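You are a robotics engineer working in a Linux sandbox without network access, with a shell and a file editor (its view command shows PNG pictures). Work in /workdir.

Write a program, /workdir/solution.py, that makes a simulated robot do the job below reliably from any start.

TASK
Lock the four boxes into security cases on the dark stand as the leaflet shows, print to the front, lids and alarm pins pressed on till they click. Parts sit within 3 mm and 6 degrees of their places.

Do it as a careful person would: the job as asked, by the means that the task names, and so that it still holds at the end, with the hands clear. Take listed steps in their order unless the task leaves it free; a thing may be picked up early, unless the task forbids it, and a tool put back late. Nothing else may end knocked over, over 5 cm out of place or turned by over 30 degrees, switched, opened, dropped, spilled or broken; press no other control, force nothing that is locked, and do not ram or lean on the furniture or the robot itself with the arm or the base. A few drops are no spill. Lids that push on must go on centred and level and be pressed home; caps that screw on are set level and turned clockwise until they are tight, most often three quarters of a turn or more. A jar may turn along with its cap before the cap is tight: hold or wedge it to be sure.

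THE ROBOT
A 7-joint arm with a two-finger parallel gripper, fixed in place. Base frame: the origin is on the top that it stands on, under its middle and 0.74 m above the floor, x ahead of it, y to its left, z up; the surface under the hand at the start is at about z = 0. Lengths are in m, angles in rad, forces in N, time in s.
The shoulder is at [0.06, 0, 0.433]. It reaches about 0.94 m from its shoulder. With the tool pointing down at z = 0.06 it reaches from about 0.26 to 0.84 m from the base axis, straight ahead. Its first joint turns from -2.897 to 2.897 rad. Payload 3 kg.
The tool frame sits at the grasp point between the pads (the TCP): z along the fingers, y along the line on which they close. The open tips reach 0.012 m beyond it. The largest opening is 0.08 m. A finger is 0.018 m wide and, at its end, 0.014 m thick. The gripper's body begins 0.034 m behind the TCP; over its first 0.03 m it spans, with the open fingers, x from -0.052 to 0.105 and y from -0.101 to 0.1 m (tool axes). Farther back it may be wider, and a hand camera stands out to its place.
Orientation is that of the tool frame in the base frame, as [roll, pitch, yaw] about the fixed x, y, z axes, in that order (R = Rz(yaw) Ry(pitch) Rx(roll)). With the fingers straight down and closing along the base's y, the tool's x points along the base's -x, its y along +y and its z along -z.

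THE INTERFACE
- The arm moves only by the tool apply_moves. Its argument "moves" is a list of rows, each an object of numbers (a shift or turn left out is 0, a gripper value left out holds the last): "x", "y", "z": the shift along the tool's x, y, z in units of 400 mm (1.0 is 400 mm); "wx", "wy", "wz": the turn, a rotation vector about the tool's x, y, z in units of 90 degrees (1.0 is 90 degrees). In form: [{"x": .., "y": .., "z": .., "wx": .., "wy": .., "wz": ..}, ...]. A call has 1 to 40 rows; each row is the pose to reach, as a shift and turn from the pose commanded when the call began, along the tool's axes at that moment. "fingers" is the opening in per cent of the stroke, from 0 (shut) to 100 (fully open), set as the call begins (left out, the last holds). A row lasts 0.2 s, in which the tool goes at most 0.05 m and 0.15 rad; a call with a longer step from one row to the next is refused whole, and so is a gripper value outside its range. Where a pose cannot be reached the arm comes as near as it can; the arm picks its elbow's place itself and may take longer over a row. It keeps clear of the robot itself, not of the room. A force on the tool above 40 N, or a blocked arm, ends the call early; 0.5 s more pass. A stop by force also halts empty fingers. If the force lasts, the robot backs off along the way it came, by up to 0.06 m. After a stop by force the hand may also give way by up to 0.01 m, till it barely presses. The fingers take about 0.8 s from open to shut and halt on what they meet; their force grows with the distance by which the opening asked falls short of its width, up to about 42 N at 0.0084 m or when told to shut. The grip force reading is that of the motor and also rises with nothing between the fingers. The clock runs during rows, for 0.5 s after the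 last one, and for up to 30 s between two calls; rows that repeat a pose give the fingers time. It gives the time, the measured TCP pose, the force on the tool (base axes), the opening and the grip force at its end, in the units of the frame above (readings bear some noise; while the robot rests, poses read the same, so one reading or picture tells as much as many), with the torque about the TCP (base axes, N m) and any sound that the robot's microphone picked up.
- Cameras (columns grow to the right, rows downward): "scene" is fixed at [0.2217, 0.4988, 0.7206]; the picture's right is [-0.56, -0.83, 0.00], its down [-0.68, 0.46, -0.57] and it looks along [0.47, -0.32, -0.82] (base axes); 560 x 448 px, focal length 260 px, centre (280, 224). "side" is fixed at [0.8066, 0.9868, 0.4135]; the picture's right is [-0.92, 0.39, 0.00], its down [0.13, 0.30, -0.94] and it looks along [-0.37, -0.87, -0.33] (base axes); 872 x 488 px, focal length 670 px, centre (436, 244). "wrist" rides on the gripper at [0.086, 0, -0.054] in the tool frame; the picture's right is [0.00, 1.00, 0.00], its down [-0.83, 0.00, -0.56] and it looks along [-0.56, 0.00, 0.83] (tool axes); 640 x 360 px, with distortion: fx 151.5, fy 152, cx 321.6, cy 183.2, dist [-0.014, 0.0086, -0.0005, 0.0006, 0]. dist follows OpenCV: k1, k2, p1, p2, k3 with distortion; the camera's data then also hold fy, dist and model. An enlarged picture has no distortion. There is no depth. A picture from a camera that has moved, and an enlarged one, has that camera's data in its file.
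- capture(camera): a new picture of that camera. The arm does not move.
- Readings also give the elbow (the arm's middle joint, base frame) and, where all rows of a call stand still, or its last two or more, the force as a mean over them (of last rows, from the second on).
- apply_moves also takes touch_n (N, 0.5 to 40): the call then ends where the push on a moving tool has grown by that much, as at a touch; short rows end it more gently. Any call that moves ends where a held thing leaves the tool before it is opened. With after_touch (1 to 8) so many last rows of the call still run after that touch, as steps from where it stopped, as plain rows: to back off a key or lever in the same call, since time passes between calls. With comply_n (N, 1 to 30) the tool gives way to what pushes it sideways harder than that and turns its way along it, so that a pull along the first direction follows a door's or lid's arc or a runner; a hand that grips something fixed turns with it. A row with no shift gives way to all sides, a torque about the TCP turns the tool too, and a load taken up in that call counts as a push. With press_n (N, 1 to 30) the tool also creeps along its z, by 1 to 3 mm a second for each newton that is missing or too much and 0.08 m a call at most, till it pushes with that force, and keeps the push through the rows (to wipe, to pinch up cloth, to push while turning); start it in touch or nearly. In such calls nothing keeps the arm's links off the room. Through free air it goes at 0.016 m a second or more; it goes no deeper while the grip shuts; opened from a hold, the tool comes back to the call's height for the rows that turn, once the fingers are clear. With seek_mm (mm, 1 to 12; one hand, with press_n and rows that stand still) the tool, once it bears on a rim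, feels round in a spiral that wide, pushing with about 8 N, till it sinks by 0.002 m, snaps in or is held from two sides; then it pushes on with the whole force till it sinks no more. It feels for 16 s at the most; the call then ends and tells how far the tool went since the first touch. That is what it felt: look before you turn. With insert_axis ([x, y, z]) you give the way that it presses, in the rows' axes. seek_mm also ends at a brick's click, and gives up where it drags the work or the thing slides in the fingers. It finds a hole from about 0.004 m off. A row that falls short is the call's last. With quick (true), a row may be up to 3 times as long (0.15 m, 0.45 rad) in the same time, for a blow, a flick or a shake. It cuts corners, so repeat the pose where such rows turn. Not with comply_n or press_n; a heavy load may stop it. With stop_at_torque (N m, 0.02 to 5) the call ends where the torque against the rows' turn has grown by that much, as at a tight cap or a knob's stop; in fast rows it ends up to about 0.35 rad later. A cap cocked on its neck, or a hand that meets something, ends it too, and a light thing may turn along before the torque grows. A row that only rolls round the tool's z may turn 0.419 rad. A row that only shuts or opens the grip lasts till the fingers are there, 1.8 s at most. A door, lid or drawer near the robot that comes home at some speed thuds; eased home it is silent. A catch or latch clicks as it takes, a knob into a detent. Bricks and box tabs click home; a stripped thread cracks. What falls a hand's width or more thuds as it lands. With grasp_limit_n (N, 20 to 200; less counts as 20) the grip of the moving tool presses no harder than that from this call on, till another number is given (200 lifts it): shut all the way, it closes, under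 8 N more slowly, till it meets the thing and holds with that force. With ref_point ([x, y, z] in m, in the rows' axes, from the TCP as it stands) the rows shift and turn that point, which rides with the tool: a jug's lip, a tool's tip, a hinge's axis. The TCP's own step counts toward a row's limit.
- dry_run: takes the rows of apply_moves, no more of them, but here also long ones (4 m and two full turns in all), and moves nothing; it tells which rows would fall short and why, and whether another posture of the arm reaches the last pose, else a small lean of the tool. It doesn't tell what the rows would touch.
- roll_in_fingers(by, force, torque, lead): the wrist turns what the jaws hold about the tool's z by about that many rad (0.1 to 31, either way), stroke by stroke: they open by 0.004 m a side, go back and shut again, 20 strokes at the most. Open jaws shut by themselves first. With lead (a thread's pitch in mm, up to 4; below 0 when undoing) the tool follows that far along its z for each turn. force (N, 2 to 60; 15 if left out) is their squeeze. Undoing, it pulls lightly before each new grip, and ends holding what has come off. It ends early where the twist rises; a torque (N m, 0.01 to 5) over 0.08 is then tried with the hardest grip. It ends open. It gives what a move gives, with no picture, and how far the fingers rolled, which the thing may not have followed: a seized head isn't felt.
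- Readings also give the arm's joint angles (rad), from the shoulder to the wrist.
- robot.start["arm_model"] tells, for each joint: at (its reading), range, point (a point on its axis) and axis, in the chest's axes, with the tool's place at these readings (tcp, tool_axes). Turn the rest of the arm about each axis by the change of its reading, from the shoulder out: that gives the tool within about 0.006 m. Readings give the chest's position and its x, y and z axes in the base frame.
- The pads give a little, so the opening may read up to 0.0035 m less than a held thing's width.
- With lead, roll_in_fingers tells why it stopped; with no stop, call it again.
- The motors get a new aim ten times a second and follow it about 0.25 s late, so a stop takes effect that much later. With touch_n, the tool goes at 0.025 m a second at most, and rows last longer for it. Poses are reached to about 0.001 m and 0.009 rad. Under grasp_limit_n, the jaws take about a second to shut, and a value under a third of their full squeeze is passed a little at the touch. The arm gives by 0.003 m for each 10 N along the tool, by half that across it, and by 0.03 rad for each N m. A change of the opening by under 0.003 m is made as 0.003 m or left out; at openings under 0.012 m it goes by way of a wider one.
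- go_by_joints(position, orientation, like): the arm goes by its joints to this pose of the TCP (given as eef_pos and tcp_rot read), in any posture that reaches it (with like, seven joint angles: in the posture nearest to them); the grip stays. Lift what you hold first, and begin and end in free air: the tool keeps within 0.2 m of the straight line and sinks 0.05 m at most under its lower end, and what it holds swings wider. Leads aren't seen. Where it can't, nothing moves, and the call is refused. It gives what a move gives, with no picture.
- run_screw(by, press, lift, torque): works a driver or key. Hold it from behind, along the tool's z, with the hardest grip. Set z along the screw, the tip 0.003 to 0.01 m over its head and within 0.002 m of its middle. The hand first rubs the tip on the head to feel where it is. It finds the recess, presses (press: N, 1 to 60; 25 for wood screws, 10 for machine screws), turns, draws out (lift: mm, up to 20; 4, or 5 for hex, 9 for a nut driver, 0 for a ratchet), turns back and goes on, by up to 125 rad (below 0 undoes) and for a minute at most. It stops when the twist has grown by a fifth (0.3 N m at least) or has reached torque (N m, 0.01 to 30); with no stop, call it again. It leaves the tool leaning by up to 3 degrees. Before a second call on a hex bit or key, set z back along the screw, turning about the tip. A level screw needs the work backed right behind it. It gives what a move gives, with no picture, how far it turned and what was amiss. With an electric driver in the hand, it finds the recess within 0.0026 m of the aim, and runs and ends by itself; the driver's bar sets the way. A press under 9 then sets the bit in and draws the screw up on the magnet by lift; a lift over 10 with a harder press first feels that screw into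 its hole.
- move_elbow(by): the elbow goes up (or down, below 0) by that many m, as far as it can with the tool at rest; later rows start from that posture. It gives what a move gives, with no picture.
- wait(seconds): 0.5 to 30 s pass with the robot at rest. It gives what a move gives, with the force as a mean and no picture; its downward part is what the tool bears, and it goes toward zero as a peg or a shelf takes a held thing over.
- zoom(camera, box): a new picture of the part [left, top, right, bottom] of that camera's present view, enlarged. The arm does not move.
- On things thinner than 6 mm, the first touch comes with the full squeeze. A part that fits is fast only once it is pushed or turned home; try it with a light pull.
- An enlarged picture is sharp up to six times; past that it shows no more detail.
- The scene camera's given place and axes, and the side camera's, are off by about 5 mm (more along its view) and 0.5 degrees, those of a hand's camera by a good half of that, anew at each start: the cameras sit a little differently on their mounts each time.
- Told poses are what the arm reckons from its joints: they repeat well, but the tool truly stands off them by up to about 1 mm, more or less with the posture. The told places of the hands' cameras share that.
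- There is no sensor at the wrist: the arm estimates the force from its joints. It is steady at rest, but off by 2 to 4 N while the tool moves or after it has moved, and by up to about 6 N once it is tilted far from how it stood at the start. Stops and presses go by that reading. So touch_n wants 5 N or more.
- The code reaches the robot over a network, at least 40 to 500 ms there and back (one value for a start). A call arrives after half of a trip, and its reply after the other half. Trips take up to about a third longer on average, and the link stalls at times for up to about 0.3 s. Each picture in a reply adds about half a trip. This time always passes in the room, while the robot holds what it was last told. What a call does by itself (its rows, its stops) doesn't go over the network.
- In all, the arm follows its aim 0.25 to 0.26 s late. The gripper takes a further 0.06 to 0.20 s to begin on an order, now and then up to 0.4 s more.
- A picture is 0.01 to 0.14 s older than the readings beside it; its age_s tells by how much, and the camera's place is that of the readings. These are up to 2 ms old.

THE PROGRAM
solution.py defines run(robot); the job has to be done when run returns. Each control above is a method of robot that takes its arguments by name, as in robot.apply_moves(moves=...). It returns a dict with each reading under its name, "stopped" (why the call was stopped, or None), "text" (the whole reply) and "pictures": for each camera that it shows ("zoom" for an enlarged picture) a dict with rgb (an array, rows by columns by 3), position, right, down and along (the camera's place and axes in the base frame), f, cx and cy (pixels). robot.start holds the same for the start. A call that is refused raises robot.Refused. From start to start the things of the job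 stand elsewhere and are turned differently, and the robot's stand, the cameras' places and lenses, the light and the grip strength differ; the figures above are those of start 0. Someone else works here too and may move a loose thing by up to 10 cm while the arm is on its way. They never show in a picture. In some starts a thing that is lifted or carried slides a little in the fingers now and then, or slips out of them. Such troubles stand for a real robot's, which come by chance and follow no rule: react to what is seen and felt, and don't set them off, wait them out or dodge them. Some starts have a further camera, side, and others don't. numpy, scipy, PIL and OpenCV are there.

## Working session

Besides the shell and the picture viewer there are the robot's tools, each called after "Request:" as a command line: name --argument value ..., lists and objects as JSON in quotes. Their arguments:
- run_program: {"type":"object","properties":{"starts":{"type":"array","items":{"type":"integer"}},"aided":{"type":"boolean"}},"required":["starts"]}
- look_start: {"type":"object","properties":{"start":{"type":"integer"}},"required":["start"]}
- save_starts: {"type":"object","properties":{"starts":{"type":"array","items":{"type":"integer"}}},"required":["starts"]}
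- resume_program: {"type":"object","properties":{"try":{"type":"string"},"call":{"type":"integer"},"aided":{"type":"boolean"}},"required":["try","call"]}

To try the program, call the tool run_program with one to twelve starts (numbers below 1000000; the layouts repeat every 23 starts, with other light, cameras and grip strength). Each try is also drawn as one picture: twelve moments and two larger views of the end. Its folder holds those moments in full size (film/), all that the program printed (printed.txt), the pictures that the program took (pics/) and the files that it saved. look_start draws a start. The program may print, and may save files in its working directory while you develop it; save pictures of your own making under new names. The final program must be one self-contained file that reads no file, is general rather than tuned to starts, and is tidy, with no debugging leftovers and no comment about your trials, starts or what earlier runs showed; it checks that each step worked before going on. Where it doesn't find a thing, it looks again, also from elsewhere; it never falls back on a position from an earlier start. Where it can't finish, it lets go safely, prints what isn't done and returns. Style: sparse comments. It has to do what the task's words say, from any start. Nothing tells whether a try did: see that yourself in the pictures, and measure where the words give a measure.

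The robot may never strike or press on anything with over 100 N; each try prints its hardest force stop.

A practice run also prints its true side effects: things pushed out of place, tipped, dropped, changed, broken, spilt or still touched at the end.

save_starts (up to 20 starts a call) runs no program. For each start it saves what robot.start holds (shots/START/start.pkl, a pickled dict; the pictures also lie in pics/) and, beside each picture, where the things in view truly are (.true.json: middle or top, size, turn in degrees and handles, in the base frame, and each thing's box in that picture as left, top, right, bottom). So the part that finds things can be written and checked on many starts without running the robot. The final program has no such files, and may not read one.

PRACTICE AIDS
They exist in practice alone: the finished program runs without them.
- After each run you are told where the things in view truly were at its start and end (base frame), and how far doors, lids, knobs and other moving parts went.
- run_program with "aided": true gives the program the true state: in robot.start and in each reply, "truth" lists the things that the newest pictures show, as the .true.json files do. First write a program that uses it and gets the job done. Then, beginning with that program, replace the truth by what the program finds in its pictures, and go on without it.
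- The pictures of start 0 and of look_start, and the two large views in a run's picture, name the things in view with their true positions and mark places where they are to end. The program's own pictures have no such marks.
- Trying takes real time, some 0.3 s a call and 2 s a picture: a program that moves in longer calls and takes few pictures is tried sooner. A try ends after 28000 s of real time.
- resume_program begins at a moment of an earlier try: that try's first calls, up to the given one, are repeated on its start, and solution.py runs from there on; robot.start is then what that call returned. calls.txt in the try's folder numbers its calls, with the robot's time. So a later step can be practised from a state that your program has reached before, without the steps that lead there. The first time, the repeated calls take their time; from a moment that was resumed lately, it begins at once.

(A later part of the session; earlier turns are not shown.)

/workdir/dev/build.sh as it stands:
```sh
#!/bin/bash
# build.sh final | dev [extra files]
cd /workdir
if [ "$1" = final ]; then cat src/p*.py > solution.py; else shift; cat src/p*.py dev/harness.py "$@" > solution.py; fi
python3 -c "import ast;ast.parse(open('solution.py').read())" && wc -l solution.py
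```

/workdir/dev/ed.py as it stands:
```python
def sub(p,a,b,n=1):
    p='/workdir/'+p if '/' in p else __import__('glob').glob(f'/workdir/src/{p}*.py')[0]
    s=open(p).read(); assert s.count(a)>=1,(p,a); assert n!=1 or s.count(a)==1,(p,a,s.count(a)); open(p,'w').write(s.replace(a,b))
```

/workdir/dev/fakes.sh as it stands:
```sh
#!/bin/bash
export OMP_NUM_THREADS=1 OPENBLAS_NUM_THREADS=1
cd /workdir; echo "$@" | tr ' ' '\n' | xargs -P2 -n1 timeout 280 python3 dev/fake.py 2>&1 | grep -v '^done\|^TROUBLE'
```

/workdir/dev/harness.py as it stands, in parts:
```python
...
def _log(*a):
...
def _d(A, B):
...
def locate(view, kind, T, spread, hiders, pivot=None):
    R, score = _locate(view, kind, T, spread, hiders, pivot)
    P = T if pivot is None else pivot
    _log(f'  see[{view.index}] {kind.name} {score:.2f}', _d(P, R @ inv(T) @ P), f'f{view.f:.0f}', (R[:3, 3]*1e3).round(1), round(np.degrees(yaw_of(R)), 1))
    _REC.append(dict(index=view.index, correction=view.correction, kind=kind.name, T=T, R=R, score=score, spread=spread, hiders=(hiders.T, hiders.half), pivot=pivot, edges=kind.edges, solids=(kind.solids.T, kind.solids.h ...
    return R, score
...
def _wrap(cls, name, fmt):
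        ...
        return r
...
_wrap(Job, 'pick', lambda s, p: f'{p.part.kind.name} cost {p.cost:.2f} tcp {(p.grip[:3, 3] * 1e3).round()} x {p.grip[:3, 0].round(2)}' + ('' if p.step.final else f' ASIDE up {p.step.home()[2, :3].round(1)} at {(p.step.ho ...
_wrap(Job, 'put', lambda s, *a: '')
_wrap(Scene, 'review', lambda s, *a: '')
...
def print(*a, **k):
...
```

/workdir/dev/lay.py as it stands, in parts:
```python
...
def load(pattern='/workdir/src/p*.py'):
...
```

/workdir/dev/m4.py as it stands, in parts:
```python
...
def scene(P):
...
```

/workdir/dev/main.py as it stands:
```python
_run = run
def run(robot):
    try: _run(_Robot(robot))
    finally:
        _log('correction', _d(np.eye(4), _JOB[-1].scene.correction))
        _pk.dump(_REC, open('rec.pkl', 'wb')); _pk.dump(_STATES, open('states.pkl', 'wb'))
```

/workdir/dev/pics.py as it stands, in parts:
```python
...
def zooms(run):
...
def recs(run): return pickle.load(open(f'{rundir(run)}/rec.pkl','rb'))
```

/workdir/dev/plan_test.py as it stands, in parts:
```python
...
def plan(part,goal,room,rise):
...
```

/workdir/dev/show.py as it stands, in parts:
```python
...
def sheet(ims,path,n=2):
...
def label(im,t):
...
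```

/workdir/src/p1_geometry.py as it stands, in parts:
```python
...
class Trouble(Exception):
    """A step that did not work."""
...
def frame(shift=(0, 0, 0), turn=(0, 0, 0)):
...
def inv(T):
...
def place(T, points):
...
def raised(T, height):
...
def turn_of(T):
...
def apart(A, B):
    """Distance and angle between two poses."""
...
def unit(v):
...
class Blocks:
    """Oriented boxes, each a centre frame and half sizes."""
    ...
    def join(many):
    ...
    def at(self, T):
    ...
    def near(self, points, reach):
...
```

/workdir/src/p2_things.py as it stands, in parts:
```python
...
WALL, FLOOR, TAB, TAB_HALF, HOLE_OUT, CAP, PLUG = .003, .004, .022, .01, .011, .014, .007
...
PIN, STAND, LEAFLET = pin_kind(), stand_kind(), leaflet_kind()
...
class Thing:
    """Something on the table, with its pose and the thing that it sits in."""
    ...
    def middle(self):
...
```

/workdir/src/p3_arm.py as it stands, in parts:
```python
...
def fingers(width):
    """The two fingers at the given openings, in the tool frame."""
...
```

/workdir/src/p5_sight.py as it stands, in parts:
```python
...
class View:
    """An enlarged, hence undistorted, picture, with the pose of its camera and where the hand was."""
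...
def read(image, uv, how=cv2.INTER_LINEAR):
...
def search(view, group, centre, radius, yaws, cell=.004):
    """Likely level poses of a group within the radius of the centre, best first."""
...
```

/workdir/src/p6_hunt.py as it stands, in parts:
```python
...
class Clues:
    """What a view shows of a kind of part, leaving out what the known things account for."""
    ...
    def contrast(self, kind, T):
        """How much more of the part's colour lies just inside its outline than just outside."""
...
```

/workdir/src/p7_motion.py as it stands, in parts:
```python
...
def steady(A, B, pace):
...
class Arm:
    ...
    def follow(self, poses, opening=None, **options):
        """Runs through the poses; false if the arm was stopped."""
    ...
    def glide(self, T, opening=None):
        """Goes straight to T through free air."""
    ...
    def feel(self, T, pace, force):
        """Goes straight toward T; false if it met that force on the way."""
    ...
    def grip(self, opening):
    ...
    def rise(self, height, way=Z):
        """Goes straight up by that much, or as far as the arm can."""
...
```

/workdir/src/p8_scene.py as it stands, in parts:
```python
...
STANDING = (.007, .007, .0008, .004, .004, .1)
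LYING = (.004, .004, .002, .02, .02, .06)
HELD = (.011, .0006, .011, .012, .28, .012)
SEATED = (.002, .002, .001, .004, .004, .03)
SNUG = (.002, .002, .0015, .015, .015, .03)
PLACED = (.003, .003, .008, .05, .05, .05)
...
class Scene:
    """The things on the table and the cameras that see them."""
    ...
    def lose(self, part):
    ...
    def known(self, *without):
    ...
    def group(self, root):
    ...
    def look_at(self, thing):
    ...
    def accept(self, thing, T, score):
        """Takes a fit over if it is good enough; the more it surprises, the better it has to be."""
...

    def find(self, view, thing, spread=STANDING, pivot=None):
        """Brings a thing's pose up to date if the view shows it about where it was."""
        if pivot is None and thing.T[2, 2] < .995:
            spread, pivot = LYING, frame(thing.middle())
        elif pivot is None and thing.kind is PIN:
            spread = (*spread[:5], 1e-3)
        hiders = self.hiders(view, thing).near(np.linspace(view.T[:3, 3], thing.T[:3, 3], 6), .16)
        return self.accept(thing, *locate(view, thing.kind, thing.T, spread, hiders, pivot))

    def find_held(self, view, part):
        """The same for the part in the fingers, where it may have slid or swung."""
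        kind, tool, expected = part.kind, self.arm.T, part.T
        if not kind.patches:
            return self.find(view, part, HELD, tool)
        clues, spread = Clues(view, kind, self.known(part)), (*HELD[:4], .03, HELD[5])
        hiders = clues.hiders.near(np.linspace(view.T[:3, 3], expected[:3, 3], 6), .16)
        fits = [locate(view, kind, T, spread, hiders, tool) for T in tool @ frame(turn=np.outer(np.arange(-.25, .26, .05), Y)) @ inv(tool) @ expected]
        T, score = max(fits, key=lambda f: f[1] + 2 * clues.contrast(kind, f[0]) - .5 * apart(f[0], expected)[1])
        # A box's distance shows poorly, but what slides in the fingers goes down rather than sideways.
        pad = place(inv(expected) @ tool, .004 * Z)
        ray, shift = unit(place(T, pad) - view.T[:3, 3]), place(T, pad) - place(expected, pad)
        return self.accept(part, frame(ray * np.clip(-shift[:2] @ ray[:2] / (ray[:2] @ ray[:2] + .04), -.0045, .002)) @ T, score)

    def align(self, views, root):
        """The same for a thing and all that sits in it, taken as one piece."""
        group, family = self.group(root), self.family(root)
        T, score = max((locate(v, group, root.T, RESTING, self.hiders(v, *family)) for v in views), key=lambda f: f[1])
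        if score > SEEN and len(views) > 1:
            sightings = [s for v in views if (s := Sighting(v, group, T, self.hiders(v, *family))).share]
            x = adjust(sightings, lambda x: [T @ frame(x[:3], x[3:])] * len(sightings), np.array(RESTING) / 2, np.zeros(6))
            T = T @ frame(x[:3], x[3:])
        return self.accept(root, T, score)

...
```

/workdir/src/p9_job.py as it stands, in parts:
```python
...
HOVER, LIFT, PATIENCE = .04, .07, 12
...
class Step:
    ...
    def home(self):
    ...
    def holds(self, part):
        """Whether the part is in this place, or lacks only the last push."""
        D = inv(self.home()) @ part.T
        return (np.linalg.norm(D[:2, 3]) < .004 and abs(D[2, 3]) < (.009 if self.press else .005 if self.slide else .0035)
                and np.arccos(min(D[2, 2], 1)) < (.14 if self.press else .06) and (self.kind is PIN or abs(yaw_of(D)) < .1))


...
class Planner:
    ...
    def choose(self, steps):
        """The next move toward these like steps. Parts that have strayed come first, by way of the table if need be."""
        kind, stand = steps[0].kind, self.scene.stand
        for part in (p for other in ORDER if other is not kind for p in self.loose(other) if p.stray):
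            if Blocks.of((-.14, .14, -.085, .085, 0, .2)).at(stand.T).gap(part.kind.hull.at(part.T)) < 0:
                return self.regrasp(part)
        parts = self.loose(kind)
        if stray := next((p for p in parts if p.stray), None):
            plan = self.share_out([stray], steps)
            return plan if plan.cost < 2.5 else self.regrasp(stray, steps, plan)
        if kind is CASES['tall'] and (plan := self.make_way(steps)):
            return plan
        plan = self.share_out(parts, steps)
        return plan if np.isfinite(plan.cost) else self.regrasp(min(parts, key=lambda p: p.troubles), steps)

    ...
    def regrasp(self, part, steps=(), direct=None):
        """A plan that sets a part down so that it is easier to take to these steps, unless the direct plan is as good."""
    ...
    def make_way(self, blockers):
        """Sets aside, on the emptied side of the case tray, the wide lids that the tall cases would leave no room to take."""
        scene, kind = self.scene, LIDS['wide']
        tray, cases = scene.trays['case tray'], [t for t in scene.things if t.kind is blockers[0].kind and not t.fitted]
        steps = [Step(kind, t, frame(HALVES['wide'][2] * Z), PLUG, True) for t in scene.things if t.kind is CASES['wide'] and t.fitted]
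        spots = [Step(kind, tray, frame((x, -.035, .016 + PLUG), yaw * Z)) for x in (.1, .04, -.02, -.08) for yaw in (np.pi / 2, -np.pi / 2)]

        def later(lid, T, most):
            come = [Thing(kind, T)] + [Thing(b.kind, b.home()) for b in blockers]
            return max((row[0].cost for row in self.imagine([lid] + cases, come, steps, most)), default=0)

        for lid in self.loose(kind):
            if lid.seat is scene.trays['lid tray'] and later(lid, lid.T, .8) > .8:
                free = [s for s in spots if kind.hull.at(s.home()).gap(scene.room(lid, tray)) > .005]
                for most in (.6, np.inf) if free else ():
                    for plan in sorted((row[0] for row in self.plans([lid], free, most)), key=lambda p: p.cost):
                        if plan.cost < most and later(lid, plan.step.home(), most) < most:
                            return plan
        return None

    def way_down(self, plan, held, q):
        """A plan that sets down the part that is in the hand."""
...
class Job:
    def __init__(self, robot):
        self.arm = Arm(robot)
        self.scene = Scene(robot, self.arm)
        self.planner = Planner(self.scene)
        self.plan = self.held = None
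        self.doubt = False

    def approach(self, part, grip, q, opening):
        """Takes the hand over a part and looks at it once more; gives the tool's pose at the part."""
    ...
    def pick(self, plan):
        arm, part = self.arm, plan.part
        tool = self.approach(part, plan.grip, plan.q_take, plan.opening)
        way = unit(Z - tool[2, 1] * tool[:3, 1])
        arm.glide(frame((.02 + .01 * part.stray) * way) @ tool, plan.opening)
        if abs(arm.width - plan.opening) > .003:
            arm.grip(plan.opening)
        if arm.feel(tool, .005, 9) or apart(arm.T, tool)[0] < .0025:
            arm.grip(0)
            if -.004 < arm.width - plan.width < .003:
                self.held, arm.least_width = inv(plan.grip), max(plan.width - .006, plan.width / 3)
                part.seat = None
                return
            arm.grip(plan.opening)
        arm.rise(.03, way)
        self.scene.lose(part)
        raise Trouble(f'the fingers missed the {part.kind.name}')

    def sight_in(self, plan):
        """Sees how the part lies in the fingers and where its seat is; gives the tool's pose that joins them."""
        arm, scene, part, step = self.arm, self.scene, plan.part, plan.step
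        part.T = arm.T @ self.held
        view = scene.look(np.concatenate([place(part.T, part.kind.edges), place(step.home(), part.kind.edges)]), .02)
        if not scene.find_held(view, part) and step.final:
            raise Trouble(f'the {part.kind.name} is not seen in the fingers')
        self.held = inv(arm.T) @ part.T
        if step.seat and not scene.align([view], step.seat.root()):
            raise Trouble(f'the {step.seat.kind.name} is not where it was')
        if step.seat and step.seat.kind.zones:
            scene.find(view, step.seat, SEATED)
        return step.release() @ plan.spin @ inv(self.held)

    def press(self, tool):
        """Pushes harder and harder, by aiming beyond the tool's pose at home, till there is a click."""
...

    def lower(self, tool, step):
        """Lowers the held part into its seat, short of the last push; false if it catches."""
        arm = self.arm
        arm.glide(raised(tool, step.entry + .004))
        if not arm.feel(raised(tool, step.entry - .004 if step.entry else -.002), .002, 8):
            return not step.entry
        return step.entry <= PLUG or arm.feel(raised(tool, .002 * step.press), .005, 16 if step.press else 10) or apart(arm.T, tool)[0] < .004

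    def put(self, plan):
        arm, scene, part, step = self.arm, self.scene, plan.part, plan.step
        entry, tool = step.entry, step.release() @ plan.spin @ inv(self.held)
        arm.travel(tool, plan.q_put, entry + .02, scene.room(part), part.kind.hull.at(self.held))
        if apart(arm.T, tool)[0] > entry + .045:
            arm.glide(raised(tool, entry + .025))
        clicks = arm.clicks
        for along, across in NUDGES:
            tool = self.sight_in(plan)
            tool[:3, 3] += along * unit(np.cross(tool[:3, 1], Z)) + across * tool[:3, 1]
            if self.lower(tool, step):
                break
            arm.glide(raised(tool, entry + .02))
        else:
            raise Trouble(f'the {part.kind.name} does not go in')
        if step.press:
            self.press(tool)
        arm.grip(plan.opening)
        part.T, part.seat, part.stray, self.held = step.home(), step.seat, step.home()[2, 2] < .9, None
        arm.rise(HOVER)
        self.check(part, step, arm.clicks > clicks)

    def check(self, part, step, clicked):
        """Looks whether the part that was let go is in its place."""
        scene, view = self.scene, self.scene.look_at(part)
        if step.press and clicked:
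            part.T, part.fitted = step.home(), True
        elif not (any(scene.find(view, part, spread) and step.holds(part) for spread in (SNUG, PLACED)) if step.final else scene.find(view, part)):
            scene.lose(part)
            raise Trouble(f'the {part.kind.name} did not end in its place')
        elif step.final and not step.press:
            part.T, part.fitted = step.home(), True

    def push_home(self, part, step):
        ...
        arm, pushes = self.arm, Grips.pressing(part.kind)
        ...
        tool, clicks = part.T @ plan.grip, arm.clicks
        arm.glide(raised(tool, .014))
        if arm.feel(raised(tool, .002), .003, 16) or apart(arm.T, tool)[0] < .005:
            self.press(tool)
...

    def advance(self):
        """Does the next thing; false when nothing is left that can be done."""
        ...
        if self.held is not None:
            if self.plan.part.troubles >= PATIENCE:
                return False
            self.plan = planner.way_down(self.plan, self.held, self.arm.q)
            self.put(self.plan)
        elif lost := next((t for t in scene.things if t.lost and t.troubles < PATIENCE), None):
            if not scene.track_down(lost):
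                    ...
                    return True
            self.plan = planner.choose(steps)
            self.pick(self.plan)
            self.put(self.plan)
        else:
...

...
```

```bash
cd /workdir/dev && python3 - <<'E'
from ed import sub
import re
s=open('/workdir/src/p8_scene.py').read()
a=s.index('    def find_held('); b=s.index('    def align(self')
s=s[:a]+'''    def find_held(self, view, part):
        """The same for the part in the fingers, which counts as unmoved unless it plainly has slid or swung."""
        kind, tool, expected = part.kind, self.arm.T, part.T
        clues = Clues(view, kind, self.known(part))
        hiders = clues.hiders.near(np.linspace(view.T[:3, 3], expected[:3, 3], 6), .16)
        leans = tool @ frame(turn=np.outer(np.arange(-.25, .26, .05), Y)) @ inv(tool) @ expected
        fits = [locate(view, kind, expected, FIRM, hiders, tool)] + [locate(view, kind, T, SLID, hiders, tool) for T in leans]
        merits = [score - .3 * apart(T, expected)[1] + (2 * clues.contrast(kind, T) if kind.patches else 0) for T, score in fits]
        T, score = fits[np.argmax(merits + .1 * np.eye(len(fits))[0])]
        if kind.patches:
            # A box's distance shows poorly, but what slides in the fingers goes down rather than sideways.
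            pad = place(inv(expected) @ tool, .004 * Z)
            ray, shift = unit(place(T, pad) - view.T[:3, 3]), place(T, pad) - place(expected, pad)
            T = frame(ray * np.clip(-shift[:2] @ ray[:2] / (ray[:2] @ ray[:2] + .04), -.0045, .002)) @ T
        return self.accept(part, T, score)

'''+s[b:]
open('/workdir/src/p8_scene.py','w').write(s)
sub('p8','HELD = (.011, .0006, .011, .012, .28, .012)\n','FIRM = (.002, .0006, .002, .004, .004, .004)\nSLID = (.011, .0006, .011, .012, .03, .012)\n')
sub('p8','''    def find(self, view, thing, spread=STANDING, pivot=None):
        """Brings a thing's pose up to date if the view shows it about where it was."""
        if pivot is None and thing.T[2, 2] < .995:
            spread, pivot = LYING, frame(thing.middle())
        elif pivot is None and thing.kind is PIN:
''','''    def find(self, view, thing, spread=STANDING):
        """Brings a thing's pose up to date if the view shows it about where it was."""
        pivot = thing.T
        if thing.T[2, 2] < .995:
            spread, pivot = LYING, frame(thing.middle())
        elif thing.kind is PIN:
''')
s=open('/workdir/src/p9_job.py').read()
a=s.index('    def lower('); b=s.index('    def put(self')
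s=s[:a]+'''    def lower(self, tool, step):
        """Lowers the held part into its seat, short of the last push; false if it catches at the mouth."""
        arm, entry = self.arm, step.entry
        above, inside = raised(tool, entry + .004), raised(tool, entry - .004 if entry else -.002)
        arm.glide(raised(tool, entry + .016))
        free = arm.follow(steady(arm.aim, above, .005) + steady(above, inside, .002), touch_n=8)
        if free and entry > PLUG:
            free = arm.feel(raised(tool, .002 * step.press), .005, 16 if step.press else 10)
        # A part that is well in is not pulled back, for it could take its seat along.
        return free or not entry or entry - (arm.T - tool)[2, 3] > min(.35 * entry, .01)

'''+s[b:]
open('/workdir/src/p9_job.py','w').write(s)
sub('p9','''        if step.press:
            self.press(tool)
        arm.grip(plan.opening)''','''        if step.press and apart(arm.T, tool)[0] < .006:
            self.press(tool)
        arm.grip(plan.opening)''')
sub('p9','''        scene, view = self.scene, self.scene.look_at(part)
        if step.press and clicked:
            part.T, part.fitted = step.home(), True
        elif not (any(scene.find(view, part, spread) and step.holds(part) for spread in (SNUG, PLACED)) if step.final else scene.find(view, part)):
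            scene.lose(part)
            raise Trouble(f'the {part.kind.name} did not end in its place')
        elif step.final and not step.press:
            part.T, part.fitted = step.home(), True
''','''        scene, view = self.scene, self.scene.look_at(part)
        if not (any(scene.find(view, part, spread) and step.holds(part) for spread in (SNUG, PLACED)) if step.final else scene.find(view, part)):
            scene.lose(part)
            raise Trouble(f'the {part.kind.name} did not end in its place')
        if step.final and not step.press:
            part.T, part.fitted = step.home(), True
''')
sub('p9','def check(self, part, step, clicked):','def check(self, part, step):')
sub('p9','''        part.T, part.seat, part.stray, self.held = step.home(), step.seat, step.home()[2, 2] < .9, None
        arm.rise(HOVER)
        self.check(part, step, arm.clicks > clicks)
''','''        part.T, part.seat, part.stray, self.held = step.home(), step.seat, step.home()[2, 2] < .9, None
        part.fitted = step.press and arm.clicks > clicks
        arm.rise(HOVER)
        if not (part.fitted or step.press and part.kind is PIN):
            self.check(part, step)
''')
sub('p9','''        arm.glide(raised(tool, .014))
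''','''        arm.glide(raised(tool, step.depth + .004))
''')
sub('p9','''abs(D[2, 3]) < (.009 if self.press else .005 if self.slide else .0035)
                and np.arccos(min(D[2, 2], 1)) < (.14 if self.press else .06)''','''abs(D[2, 3]) < (self.depth + .002 if self.press else .005 if self.slide else .0035)
                and np.arccos(min(D[2, 2], 1)) < (.14 if self.press else .06)''')
sub('p9','''            if lid.seat is scene.trays['lid tray'] and later(lid, lid.T, .8) > .8:''','''            if lid.seat is not tray and later(lid, lid.T, .8) > .8:''')
sub('p9','''                            return plan
        return None
''','''                            return plan
                if lid.stray:
                    return self.regrasp(lid, steps)
        return None
''')
sub('p9','''            if self.plan.part.troubles >= PATIENCE:
                return False
            self.plan = planner.way_down(self.plan, self.held, self.arm.q)
            self.put(self.plan)
''','''            self.set_down()
''')
sub('p9','''    def advance(self):''','''    def set_down(self):
        """Frees the hand: at a fit place if that works, else by letting go at the first touch below."""
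        self.snags += 1
        if self.snags > 2:
            return self.let_go()
        self.plan = self.planner.way_down(self.plan, self.held, self.arm.q)
        self.put(self.plan)

    def let_go(self):
        arm, part = self.arm, self.plan.part
        arm.feel(raised(arm.aim, -arm.aim[2, 3]), .005, 6)
        arm.grip(self.plan.opening)
        part.T, self.held = arm.T @ self.held, None
        self.scene.lose(part)

    def advance(self):''')
sub('p9','''                part.seat = None
                return''','''                part.seat, self.snags = None, 0
                return''')
sub('p9','''        self.doubt = False

    def approach''','''        self.doubt, self.snags = False, 0

    def approach''')
sub('p9','''        arm = self.arm
        arm.least_width = -1
        if self.held is not None:
            arm.feel(raised(arm.aim, -arm.aim[2, 3]), .005, 6)
            arm.grip(self.plan.opening)
        arm.rise(.1)
''','''        self.arm.least_width = -1
        if self.held is not None:
            self.let_go()
        self.arm.rise(.1)
''')
sub('p9','''            self.plan = planner.choose(steps)
''','''            self.plan = planner.choose(steps)
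            self.plan.part.troubles += not self.plan.step.final
''')
sub('dev/harness.py','''    P = T if pivot is None else pivot
''','''    if spread[0] == .011 or spread[1] == .0006: return R, score
    P = T if pivot is None else pivot
''')
sub('dev/harness.py','''_wrap(Job, 'put',''','''_fh = Scene.find_held
def _find_held(self, view, part):
    T, P, acc, got = part.T, self.arm.T, self.accept, []
    self.accept = lambda t, R, s: got.append((R, s)) or acc(t, R, s)
    try: ok = _fh(self, view, part)
    finally: del self.accept
    R, score = got[0]; kind = part.kind; hiders = self.hiders(view, part)
    _log(f'  held[{view.index}] {kind.name} {score:.2f}', _d(P, R @ inv(T) @ P), ok)
    _REC.append(dict(index=view.index, correction=view.correction, kind=kind.name, T=T, R=R, score=score, spread=(.011, .0006, .011, .012, .28, .012), hiders=(hiders.T, hiders.half), pivot=P, edges=kind.edges, solids=(kind.solids.T, kind.solids.half), rounds=kind.rounds))
    return ok
Scene.find_held = _find_held
_wrap(Job, 'put',''')
E
cat > t15.py <<'E'
"""offline find_held on recorded in-hand views"""
from lay import *; from pics import *; from show import *
import time
m=load(); np.set_printoptions(precision=1,suppress=True,linewidth=200); K={k.name:k for k in m.ORDER}
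ims=[]; n=0; t0=time.time()
for run in sys.argv[1:]:
    Zs=zooms(run); out=[]
    for r in recs(run):
        if r.get('spread') is None or r['spread'][4]!=.28: continue
        P=r['pivot']; kind=K[r['kind']]; h=m.Blocks(*r['hiders'])
        w=float(np.abs((m.inv(P)@r['T'])[1,:3])@kind.hull.half[0]*2) if kind is not m.PIN else .0186
        v=m.View(Zs[r['index']],r['correction'],m.Blocks.join([m.fingers(w-.001),m.HAND_FRONT]).at(P))
        d=lambda R:(D:=m.inv(P)@R@m.inv(r['T'])@P,np.r_[D[[0,2],3]*1e3,m.turn_of(D)[1]*1e3])[1]
        sc=m.Scene.__new__(m.Scene); part=m.Thing(kind,r['T']); sc.things=[part]; sc.arm=type('A',(),dict(T=P)); got=[]
        sc.accept=lambda t,R,s: got.append((R,s))
        sc.find_held(v,part); R,s=got[0]; n+=1
        if abs(d(R)[2])>8 or np.abs(d(R)[:2]).max()>2 or s<.5: print(run[4:],r['index'],r['kind'],'old',d(r['R']),f"{r['score']:.2f}",'new',d(R),f'{s:.2f}',flush=True)
print(n,time.time()-t0)
E
python3 t15.py 012_start{9,10,12,13,14,16} 008_start{1,2,3,7,9,13} 009_start{5,6,8,10} $(cd ../runs; ls -d 015*)
```

```text
start9 37 tall box old [-4.   2.  -4.7] 0.80 new [  1.6  -2.8 194.3] 0.87
start9 56 tall box old [  -2.1    2.3 -193.1] 0.87 new [ -0.5   1.  -72. ] 0.72
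start9 57 tall box old [-4.   2.5 -5.4] 0.80 new [  0.2  -1.1 171.3] 0.85
start9 73 tall box old [  0.3   0.2 -70.7] 0.86 new [ 0.3 -0.7 54. ] 0.82
start9 74 tall box old [  0.7  -1.4 106.9] 0.91 new [ 0.9 -1.1 51.5] 0.85
start10 23 tall case old [ 0.6  5.7 13. ] 0.72 new [ 0.6  5.7 12.5] 0.72
start10 47 tall lid old [-0.6  1.4 -6.5] 0.48 new [-0.3  1.2 -1.2] 0.48
start10 50 tall lid old [-0.2  0.  11.8] 0.44 new [ 0.2 -0.1  1.7] 0.46
start10 59 pin old [-0.9  1.6 10.8] 0.48 new [ 0.1  1.  -0.1] 0.47
start12 47 tall lid old [ 0.5  0.7 -2.3] 0.48 new [-0.5  1.1  1.9] 0.49
start13 38 wide lid old [-1.   2.3 -2.2] 0.60 new [-0.7  2.   0.2] 0.59
start13 47 tall box old [ -1.3   4.7 -13.6] 0.84 new [ -1.9   5.1 -14.3] 0.84
start13 59 wide lid old [  1.1   6.5 -93.8] 0.68 new [  1.1   6.5 -94.3] 0.68
start13 62 wide lid old [  1.    3.7 -62.1] 0.67 new [  1.1   4.1 -72.8] 0.68
start14 36 wide box old [ -1.8   1.9 -11. ] 0.88 new [-0.3  1.2 12.8] 0.88
start16 40 tall box old [ -1.2  -1.3 -18.6] 0.87 new [  3.   -5.2 -35.5] 0.83
start25 12 wide case old [ -0.2   0.8 -51.1] 0.57 new [-1.2  1.  -0.6] 0.50
start25 15 wide case old [  0.1   6.  -53. ] 0.80 new [  0.1   6.  -52.8] 0.80
start25 24 tall case old [  0.3   7.3 -26.5] 0.78 new [  0.3   7.3 -25.4] 0.78
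start25 45 wide lid old [ -0.5   7.1 -17.6] 0.61 new [ -0.7   7.4 -23.6] 0.62
start25 54 pin old [-2.6  3.1 14.2] 0.73 new [-1.   2.1  0. ] 0.69
start26 44 wide lid old [  0.5   3.6 -43.1] 0.69 new [  0.4   3.4 -36.6] 0.69
start30 20 wide lid old [ 0.4  5.5 25.7] 0.67 new [ 0.3  5.6 24.3] 0.68
start30 47 wide lid old [  0.1   1.9 -19.8] 0.70 new [ 0.2  2.2 -1.6] 0.67
start30 53 tall lid old [-2.   6.1  2.7] 0.64 new [-1.8  6.   3.8] 0.63
start40 73 pin old [  2.1   0.3 -67.9] 0.46 new [ 0.2  0.8 -0.1] 0.46
start40 74 pin old [  1.   -1.5 101.9] 0.49 new [ 0.1 -0.4 -0.1] 0.48
start40 75 pin old [ 0.3 -0.5 -5.6] 0.42 new [-0.3 -0.1 -0.2] 0.46
start40 76 pin old [   1.1    2.7 -149.1] 0.50 new [  -0.5    3.9 -255.9] 0.61
start40 77 pin old [  -0.3    1.2 -257.6] 0.75 new [  -0.3    1.2 -254.1] 0.77
start43 67 pin old [ 8.6 -6.1 -9.6] 0.40 new [-0.2  0.2  0. ] 0.49
216 113.99049782752991
```

```bash
cd /workdir/dev; grep -A9 'see\[12\] wide case' ../runs/015_start25/log.txt | cut -c1-140; python3 view.py 015_start25 12 12r
```

```text
  see[12] wide case 0.57 [ -0.2  -0.2   0.8   1.1 -51.1  -1.4] f211 [ 348.4 -181.2   58.3] -169.6
  see[12] stand 0.67 [ 0.6  0.5 -1.   0.1 -0.1 -1.7] f211 [ 405.6 -211.9   -1. ] -169.8
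  #23 t73 n3 z102.2   [ 0.1  0.6  0.2  3.1 -1.2  0.5] F [2. 1. 0.] w33.3
  #24 t75 n5 z94.2   [ 0.3 -0.2 -0.1  1.2 -0.5  2.3] F [ 0. -1. -1.] w33.3 8
  #25 t77 n3 z80.2   [ 0.  -0.3  0.6  1.5 -2.5  0.3] F [ 2. -1.  1.] w33.3 10
  #26 t78 n1 z80.2 o46  [-0.1 -0.4  0.3  3.3 -2.2 -0.5] F [ 1. -1.  2.] w46.2
  #27 t80 n3 z120.2   [-0.4 -0.  -0.2  3.3 -2.2 -0.5] F [ 2.  1. -1.] w46.2
  see[13] wide case 0.51 [ 0.1  0.1 -0.1  5.4  0.3  2.1] f354 [ 344.3 -182.5    6.9] -169.7
== advance after call 28
pick wide case cost 1.09 tcp [-0.  0. 72.] x [ 1. -0. -0.]
```

View /workdir/tmp/a.png

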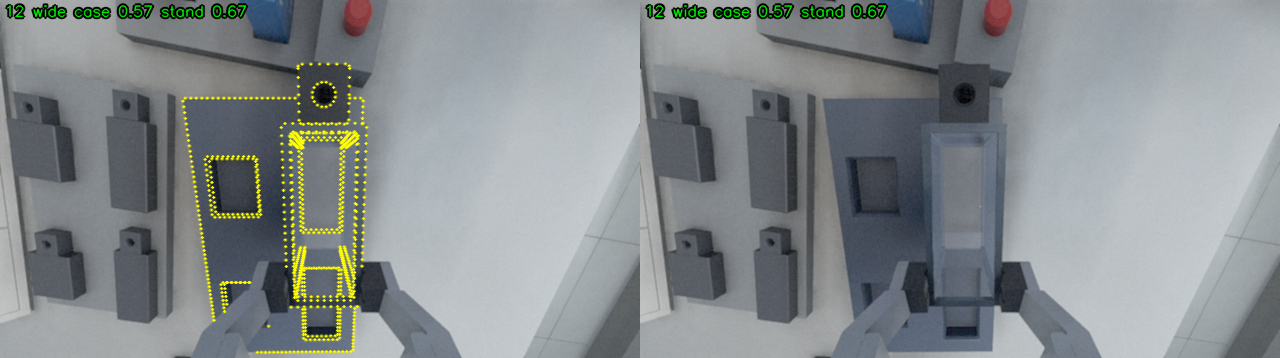

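```bash
cd /workdir/dev && python3 - <<'E'
from ed import sub
sub('p8','''    def find_held(self, view, part):
        """The same for the part in the fingers, which counts as unmoved unless it plainly has slid or swung."""''','''    def find_held(self, view, part, trust):
        """The same for the part in the fingers: it counts as unmoved unless another pose fits better by the trust."""''')
sub('p8','merits + .1 * np.eye','merits + trust * np.eye')
sub('p9','def sight_in(self, plan):','def sight_in(self, plan, trust):')
sub('p9','scene.find_held(view, part)','scene.find_held(view, part, trust)')
sub('p9','tool = self.sight_in(plan)','tool = self.sight_in(plan, 0 if along or across else .05)')
sub('dev/harness.py','def _find_held(self, view, part):','def _find_held(self, view, part, trust):')
sub('dev/harness.py','_fh(self, view, part)','_fh(self, view, part, trust)')
sub('dev/t15.py','sc.find_held(v,part)','sc.find_held(v,part,.05)')
E
cat > tests.py <<'E'
# ---- practice only: lets go of lids and pins before the press so that the fingertip push gets used
_press = Job.press; _cnt = [0]
def _p(self, tool):
    if self.held is None: return _press(self, tool)
Job.press = _p
_lower = Job.lower
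def _lw(self, tool, step):
    if step.final and step.kind is PIN:
        _cnt[0] += 1; arm = self.arm
        arm.glide(raised(tool, step.entry + .004)); arm.feel(raised(tool, step.entry - (.011, .015, .02, .025)[_cnt[0] % 4]), .002, 8); return True
    return _lower(self, tool, step)
Job.lower = _lw
E
cd ..; dev/build.sh dev dev/main.py; dev/fakes.sh 15 17; dev/build.sh dev dev/tests.py dev/main.py
```

```text
1872 solution.py
17  robot s 433 cpu 113 swings 38 1.66 1.13 0.13A 0.27A 0.73 0.04 0.30 0.08 0.22 1.48 0.18 0.05 0.66 0.66 0.80 0.76 0.35 0.14
15  robot s 450 cpu 155 swings 41 0.94 1.00 0.09A 0.02 0.02 0.65 0.27 1.17 1.15 0.29 0.03 0.66 0.66 1.14 0.62 0.61 1.42
1884 solution.py
```

Request:
run_program --starts '[38,40]'

```text
start 38: the program did not end by itself; ended at 659 s after 320 calls; force stops 1, the hardest at 45 N; side effects: none; picture: runs/016_start38/film.png
truly, at the start (base frame, m): security case stand middle [0.359, -0.228, 0.013], turned -178.0 degrees; tall security case middle [0.716, -0.302, 0.055], turned -178.0 degrees; face serum box middle [0.145, -0.325, 0.049], turned -180.0 degrees; tall security case middle [0.591, -0.306, 0.055], turned -178.0 degrees; face serum box middle [0.045, -0.325, 0.049], turned -180.0 degrees; wide security case middle [0.713, -0.222, 0.039], turned -178.0 degrees; whitening strips box middle [0.145, -0.245, 0.033], turned -180.0 degrees; wide security case middle [0.588, -0.226, 0.039], turned -178.0 degrees; whitening strips box middle [0.045, -0.245, 0.033], turned -180.0 degrees; short case lid middle [0.441, -0.442, 0.016], turned 178.0 degrees; alarm pin middle [0.02, -0.18, 0.03], turned 180.0 degrees; short case lid middle [0.316, -0.438, 0.016], turned 178.0 degrees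; alarm pin middle [0.07, -0.18, 0.03], turned -180.0 degrees; long case lid middle [0.443, -0.362, 0.016], turned 178.0 degrees; alarm pin middle [0.12, -0.18, 0.03], turned -180.0 degrees; long case lid middle [0.318, -0.358, 0.016], turned 178.0 degrees
truly, at the end (base frame, m): security case stand middle [0.359, -0.228, 0.013], turned -178.0 degrees; tall security case middle [0.294, -0.27, 0.059], turned -178.0 degrees; face serum box middle [0.305, -0.269, 0.057], turned -178.0 degrees; tall security case middle [0.42, -0.266, 0.059], turned -178.0 degrees; face serum box middle [0.431, -0.265, 0.057], turned -178.0 degrees; wide security case middle [0.417, -0.186, 0.043], turned -178.0 degrees; whitening strips box middle [0.303, -0.19, 0.041], turned -179.0 degrees; wide security case middle [0.292, -0.19, 0.043], turned -178.0 degrees; whitening strips box middle [0.43, -0.186, 0.041], turned -179.0 degrees; short case lid middle [0.294, -0.27, 0.114], turned -178.0 degrees; alarm pin middle [0.02, -0.18, 0.03], turned 180.0 degrees; short case lid middle [0.42, -0.266, 0.115], turned -178.0 degrees; alarm pin middle [0.251, -0.191, 0.086], turned -58.0 degrees; long case lid middle [0.292, -0.19, 0.083], turned -179.0 degrees; alarm pin middle [0.12, -0.18, 0.03], turned 180.0 degrees; long case lid middle [0.418, -0.187, 0.083], turned -178.0 degrees
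the part slipped out of the fingers

start 40: the program did not end by itself; ended at 681 s after 313 calls; force stops 0; side effects: none; picture: runs/016_start40/film.png
truly, at the start (base frame, m): security case stand middle [0.207, 0.476, 0.013], turned -88.0 degrees; tall security case middle [0.288, 0.819, 0.055], turned -86.0 degrees; face serum box middle [0.325, 0.245, 0.049], turned -90.0 degrees; tall security case middle [0.297, 0.694, 0.055], turned -86.0 degrees; face serum box middle [0.325, 0.145, 0.049], turned -90.0 degrees; wide security case middle [0.208, 0.813, 0.039], turned -86.0 degrees; whitening strips box middle [0.245, 0.245, 0.033], turned -90.0 degrees; wide security case middle [0.217, 0.688, 0.039], turned -86.0 degrees; whitening strips box middle [0.245, 0.145, 0.033], turned -90.0 degrees; short case lid middle [0.414, 0.512, 0.016], turned -87.0 degrees; alarm pin middle [0.18, 0.12, 0.03], turned -90.0 degrees; short case lid middle [0.42, 0.387, 0.016], turned -87.0 degrees; alarm pin middle [0.18, 0.17, 0.03], turned -90.0 degrees; long case lid middle [0.334, 0.508, 0.016], turned -87.0 degrees; alarm pin middle [0.18, 0.22, 0.03], turned -90.0 degrees; long case lid middle [0.341, 0.383, 0.016], turned -87.0 degrees
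truly, at the end (base frame, m): security case stand middle [0.207, 0.476, 0.013], turned -88.0 degrees; tall security case middle [0.246, 0.537, 0.059], turned -88.0 degrees; face serum box middle [0.25, 0.423, 0.057], turned -88.0 degrees; tall security case middle [0.251, 0.412, 0.059], turned -88.0 degrees; face serum box middle [0.244, 0.548, 0.057], turned -88.0 degrees; wide security case middle [0.166, 0.534, 0.043], turned -88.0 degrees; whitening strips box middle [0.169, 0.421, 0.041], turned -88.0 degrees; wide security case middle [0.17, 0.409, 0.043], turned -88.0 degrees; whitening strips box middle [0.166, 0.545, 0.041], turned -88.0 degrees; short case lid middle [0.251, 0.412, 0.115], turned -88.0 degrees; alarm pin middle [0.18, 0.12, 0.03], turned -90.0 degrees; short case lid middle [0.245, 0.537, 0.114], turned -88.0 degrees; alarm pin middle [0.296, 0.422, 0.024], turned -147.0 degrees; long case lid middle [0.17, 0.409, 0.083], turned -88.0 degrees; alarm pin middle [0.18, 0.22, 0.03], turned -90.0 degrees; long case lid middle [0.166, 0.534, 0.083], turned -88.0 degrees
the pin is not where it was
the pin is not where it was
the pin is not where it was
the pin is not where it was
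```

```bash
cd /workdir; for r in 016_start38 016_start40; do tail -n 12 runs/$r/printed.txt | cut -c1-200; ls runs/$r; tail -n 3 runs/$r/calls.txt | cut -c1-200; done; tail -n 42 runs/016_start38/log.txt | cut -c1-150
```

```text
the part slipped out of the fingers
calls.txt
film
film.png
log.txt
pics
printed.txt
solution.py
316 657.0 s apply_moves
317 658.0 s apply_moves
318 659.1 s apply_moves
the pin is not where it was
the pin is not where it was
the pin is not where it was
the pin is not where it was
calls.txt
film
film.png
log.txt
pics
printed.txt
solution.py
311 678.5 s apply_moves
312 679.6 s apply_moves
313 680.9 s apply_moves
  see[66] tall case 0.70 [-0.   0.3 -0.5  0.1 -1.1 -1.9] f392 [ 430.9 -265.3    6.4] -178.2
  #292 t586 n2 z146.1   [ 0.6  0.2  0.1 -2.7 -1.9  3.9] F [ 0. -2. -1.] w71.4
  #293 t588 n8 z126.1   [ 0.2  0.3  0.4 -0.7 -1.8  3.9] F [0. 0. 0.] w71.4 8
  #294 t589 n1 z126.1 o80  [ 0.2  0.3  0.4 -0.7 -1.8  3.9] F [0. 0. 0.] w79.9
  #295 t590 n3 z166.1   [-0.4  0.3 -0.2 -0.7 -1.8  3.9] F [ 2. -2. -1.] w79.9
  see[67] tall lid 0.72 [ 0.  -0.3  1.1 -2.3 -0.1  6.7] f603 [ 430.9 -265.   109.5] -177.8
  (put cpu 2.8)
== advance after call 296
push_home tall lid
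  #297 t593 n1 z166.1 o0  [-0.5  0.3 -0.  -0.7 -1.8  3.9] F [ 2. -2. -1.] w0.0
  #298 t595 swing [ 431. -265.  174.] [-0.6  0.3 -0.   2.5  0.   0.3  1.4] dq 0.06 w0.0
  #299 t596 n3 z145.4   [-0.1  0.5  0.2 -1.4 -2.2  3.2] F [ 1. -2. -0.] w0.0
  #300 EXTRA None ['heard: snap']
  #300 t597 n4 z136.4   [ 0.  -0.1  1.2 -1.4 -2.2  3.2] F [ 1. -2.  2.] w0.0 16
  #301 t598 n3 z129.4   [ 0.3 -0.6  8.1  0.4 -3.1  2.2] F [-2.  1. 21.] w0.0
  #302 t599 n1 z126.9   [ 0.2 -0.5 10.5  0.4 -3.1  3.2] F [-3.  1. 26.] w0.0
  #303 t600 n1 z123.9   [ 0.4 -0.8 13.5  0.4 -3.1  3.2] F [-5.  3. 33.] w0.0
  #304 t601 n3 z134.4   [-0.1 -0.4  3.2 -1.4 -2.2  3.2] F [ 1. -2.  8.] w0.0
  #305 t602 n3 z174.4   [ 0.1  0.3  0.2 -1.4 -2.2  3.2] F [ 1. -1.  0.] w0.0
== advance after call 305
pick pin cost 1.10 tcp [-0. -0. 17.] x [ 0.13 -0.73  0.67]
  #306 t630 swing [  70. -181.  169.] [-1.4  0.1 -0.1  2.9 -0.1  0.9 -0. ] dq 0.16 w0.0
  #307 t631 n4 z113.9 o31  [-0.2 -0.3  0.3  2.   0.  -4.8] F [ 1. -1. -0.] w30.9
  see[68] pin 0.90 [ 0.3 -2.3 -0.2 -0.   0.   0. ] f600 [  69.7 -178.8   36.7] -179.8
  #309 t633 n3 z73.7 o31  [ 0.5  0.1 -0.4  1.9  0.  -5.8] F [ 0. -0. -1.] w30.9
  #310 t634 n5 z53.7   [ 0.  -0.5 -0.3 -0.2  0.4 -4.1] F [-1.  0. -0.] w30.9 9
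  #311 t635 n1 z53.7 o0  [ 0.  -0.5 -0.3 -0.2  0.4 -4.1] F [-1.  0. -1.] w17.3
put 
  #312 t644 n5 z146.7   [-0.3  0.  -0.2  2.  -0.1 -4.9] F [ 0. -2. -1.] w17.3
  #313 t647 swing [ 249. -273.  184.] [ 0.1  0.6 -0.8  2.3  0.   1.3 -0.9] dq 0.02 w17.3
  #314 t648 swing [ -92. -432.  295.] [-0.1  1.1 -1.4  2.6  0.   0.6 -0.5] dq 0.02 w17.3
  #315 t651 swing [ 250. -192.  160.] [ 1.3  1.1 -1.1  2.9  1.   0.7 -1.6] dq 0.06 w17.3
  held[69] pin 0.88 [-0.6  0.1  0.9 -0.  -0.  -0. ] True
  see[69] stand 0.61 [ 0.4 -0.1 -0.1 -1.4  0.1 -2.9] f577 [ 358.6 -227.9   -1. ] -178.1
  see[69] wide lid 0.68 [-0.1 -0.5  0.1 -0.1  0.   0.2] f577 [ 302.5 -189.3   77.1] -178.3
  #317 t654 n2 z144.5   [ 0.2 -0.  -0.2  2.6 -2.2  0.1] F [-1. -0.  1.] w17.3
  #318 t657 n10 z125.5   [-0.  -0.4 -0.   2.  -2.7  0.8] F [-0.  0.  0.] w17.3 8
  #319 t658 n1 z125.5 o31  [-0.  -0.5 -0.   2.  -2.7 -1.2] F [0. 0. 0.] w30.3
  #320 t659 n3 z165.5   [-0.7  0.4  0.3  3.9 -3.7 -1.9] F [-0. -0.  0.] w30.3
  (put cpu 8.8)
== advance after call 320
push_home pin
```

```bash
cd /workdir; grep -n 'push_home\|pick pin\|PRINT\|^review' runs/016_start40/log.txt | tail -n 20 | cut -c1-120; tail -n 14 runs/016_start40/log.txt | cut -c1-150; grep -n -B6 -A3 'limit at' runs/016_start38/log.txt | cut -c1-150
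```

```text
298:push_home wide lid
330:push_home wide lid
362:push_home tall lid
371:  (push_home cpu 2.0)
392:push_home tall lid
403:  (push_home cpu 2.0)
405:pick pin cost 0.80 tcp [-0.  0. 17.] x [ 0.11 -0.65  0.75]
408:PRINT the pin is not where it was
412:review 
433:pick pin cost 0.79 tcp [ 0.  0. 17.] x [ 0.11 -0.65  0.75]
436:PRINT the pin is not where it was
440:review 
461:pick pin cost 1.80 tcp [ 0. -0. 17.] x [ 0.11 -0.65  0.75]
464:PRINT the pin is not where it was
468:review 
489:pick pin cost 1.80 tcp [-0.  0. 17.] x [ 0.11 -0.65  0.75]
492:PRINT the pin is not where it was
496:review 
517:pick pin cost 0.60 tcp [ 0.  0. 17.] x [ 0.23 -0.71  0.67]
537:push_home pin
  #307 t670 n7 z176.7   [0.2 0.1 0.3 0.9 0.5 3.6] F [-2.  2. -0.] w17.3
  #308 t672 swing [251. 387. 192.] [ 0.9  0.5  0.2  2.1 -0.   1.3  0.1] dq 0.02 w17.3
  held[86] pin 0.51 [ -6.2  -0.7   4.6   0.8 -98.    0.6] True
  see[86] stand 0.70 [ 0.4  1.8  0.5 -0.1 -0.4  1.7] f582 [209.9 475.6   0.5] -87.9
  see[86] tall lid 0.60 [-0.6  0.   0.1  0.1 -0.3  0.4] f582 [252.1 422.9 110.3] -88.2
  #310 t676 n3 z184.4   [-0.1 -0.5  0.  -0.5  3.  -3.4] F [-1.  3. -0.] w17.3
  #311 EXTRA stopped in row 9: the force on the tool changed by as much as was asked; the commanded pose now lies on the row's line, as far along as t
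  #311 t678 n10 z165.4  FAIL [ 0.5 -0.3  7.1 -0.5  3.  -3.4] F [-1.  2.  1.] w17.3 8
  #312 EXTRA None ['heard: thud']
  #312 t680 n1 z172.5 o31  [-0.1  0.  -0.1 -0.  -0.  -0. ] F [-1.  2. -1.] w30.2
  #313 t681 n3 z212.5   [-0.8 -0.1 -0.3  1.7 -1.1  0. ] F [-1.  2. -0.] w30.2
  (put cpu 2.3)
== advance after call 313
push_home pin
389-  #231 t496 swing [ 298. -185.  144.] [-0.6  0.1 -0.1  2.8  0.1  0.4  0. ] dq 0.01 w0.0
390-  #232 t497 n3 z115.2   [ 0.  -0.2  0.  -0.9  1.4 -3.5] F [-1. -1.  2.] w0.0
391-  #233 EXTRA None ['heard: snap']
392-  #233 t499 n3 z106.2   [ 0.6 -0.2  1.  -1.5 -0.8 -1.8] F [-1. -1.  2.] w0.0 16
393-  #234 t500 n3 z99.2   [ 0.8 -0.6  7.7 -5.6 -3.8 -1.5] F [-5.  1. 27.] w0.0
394-  #235 t501 n1 z96.7   [ 0.9 -0.9 10.3 -4.2 -5.2 -2. ] F [-6.  2. 33.] w0.0
395:  #236 EXTRA stopped in row 2: the force on the tool passed its limit at 45 N (the readings are from after the stop); the commanded pose is now th
396-  #236 t502 n2 z93.7  FAIL [ 1.5 -1.5 13.3 -5.5 -6.6 -0. ] F [ 1. -2. 10.] w0.0
397-  #237 t502 n1 z104.2   [ 1.3 -1.4  2.9 -4.2 -2.4 -1.5] F [ 3. -1. 10.] w0.0
398-  #238 t504 n3 z144.2   [-0.6  1.  -0.8 -0.1  0.6 -1.8] F [ 0. -1. -1.] w0.0
```

```bash
cd /workdir; sed -n '405,408p;433,436p;517,521p' runs/016_start40/log.txt | cut -c1-140; cd dev; python3 - <<'E'
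from lay import *; from pics import *; from show import *
import re
Zs=zooms('016_start40'); L=open('/workdir/runs/016_start40/log.txt').read().split('\n')
ids=[int(re.search(r'\[(\d+)\]',l).group(1)) for l in L[404:409]+L[516:] if l.startswith(('  see','  held')) and ' pin ' in l]; print(ids)
sheet([label(Zs[i]['rgb'].copy(),str(i)) for i in ids],'/workdir/tmp/a.png',2)
E
```

```text
pick pin cost 0.80 tcp [-0.  0. 17.] x [ 0.11 -0.65  0.75]
  #254 t505 swing [181. 120. 124.] [0.2 0.3 0.3 2.8 0.2 0.8 0.1] dq 0.0 w0.0
  see[53] pin 0.00 [ 0.  0.  0.  0. -0.  0.] f600 [180.6 119.7  37. ] -89.9
PRINT the pin is not where it was
pick pin cost 0.79 tcp [ 0.  0. 17.] x [ 0.11 -0.65  0.75]
  #266 t542 swing [181. 120. 123.] [0.2 0.3 0.3 2.8 0.2 0.8 0.1] dq 0.01 w0.0
  see[61] pin 0.00 [-0.  0. -0. -0.  0. -0.] f600 [181.1 120.4  36.9] -90.1
PRINT the pin is not where it was
pick pin cost 0.60 tcp [ 0.  0. 17.] x [ 0.23 -0.71  0.67]
  #302 t664 swing [181. 170. 139.] [0.4 0.2 0.3 2.8 0.3 0.8 0.1] dq 0.01 w0.0
  see[85] pin 0.91 [ 0.9 -0.6  0.   0.   0.   0. ] f601 [180.4 169.6  36.8] -90.1
  #304 t666 n4 z73.7 o31  [-0.3 -0.2 -0.1  0.3  2.4  5.6] F [-0.  1.  1.] w31.0
  #305 t667 n4 z53.7   [0.  0.2 0.1 0.9 0.5 3.6] F [0. 1. 0.] w31.0 9
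[53, 85, 86]
```

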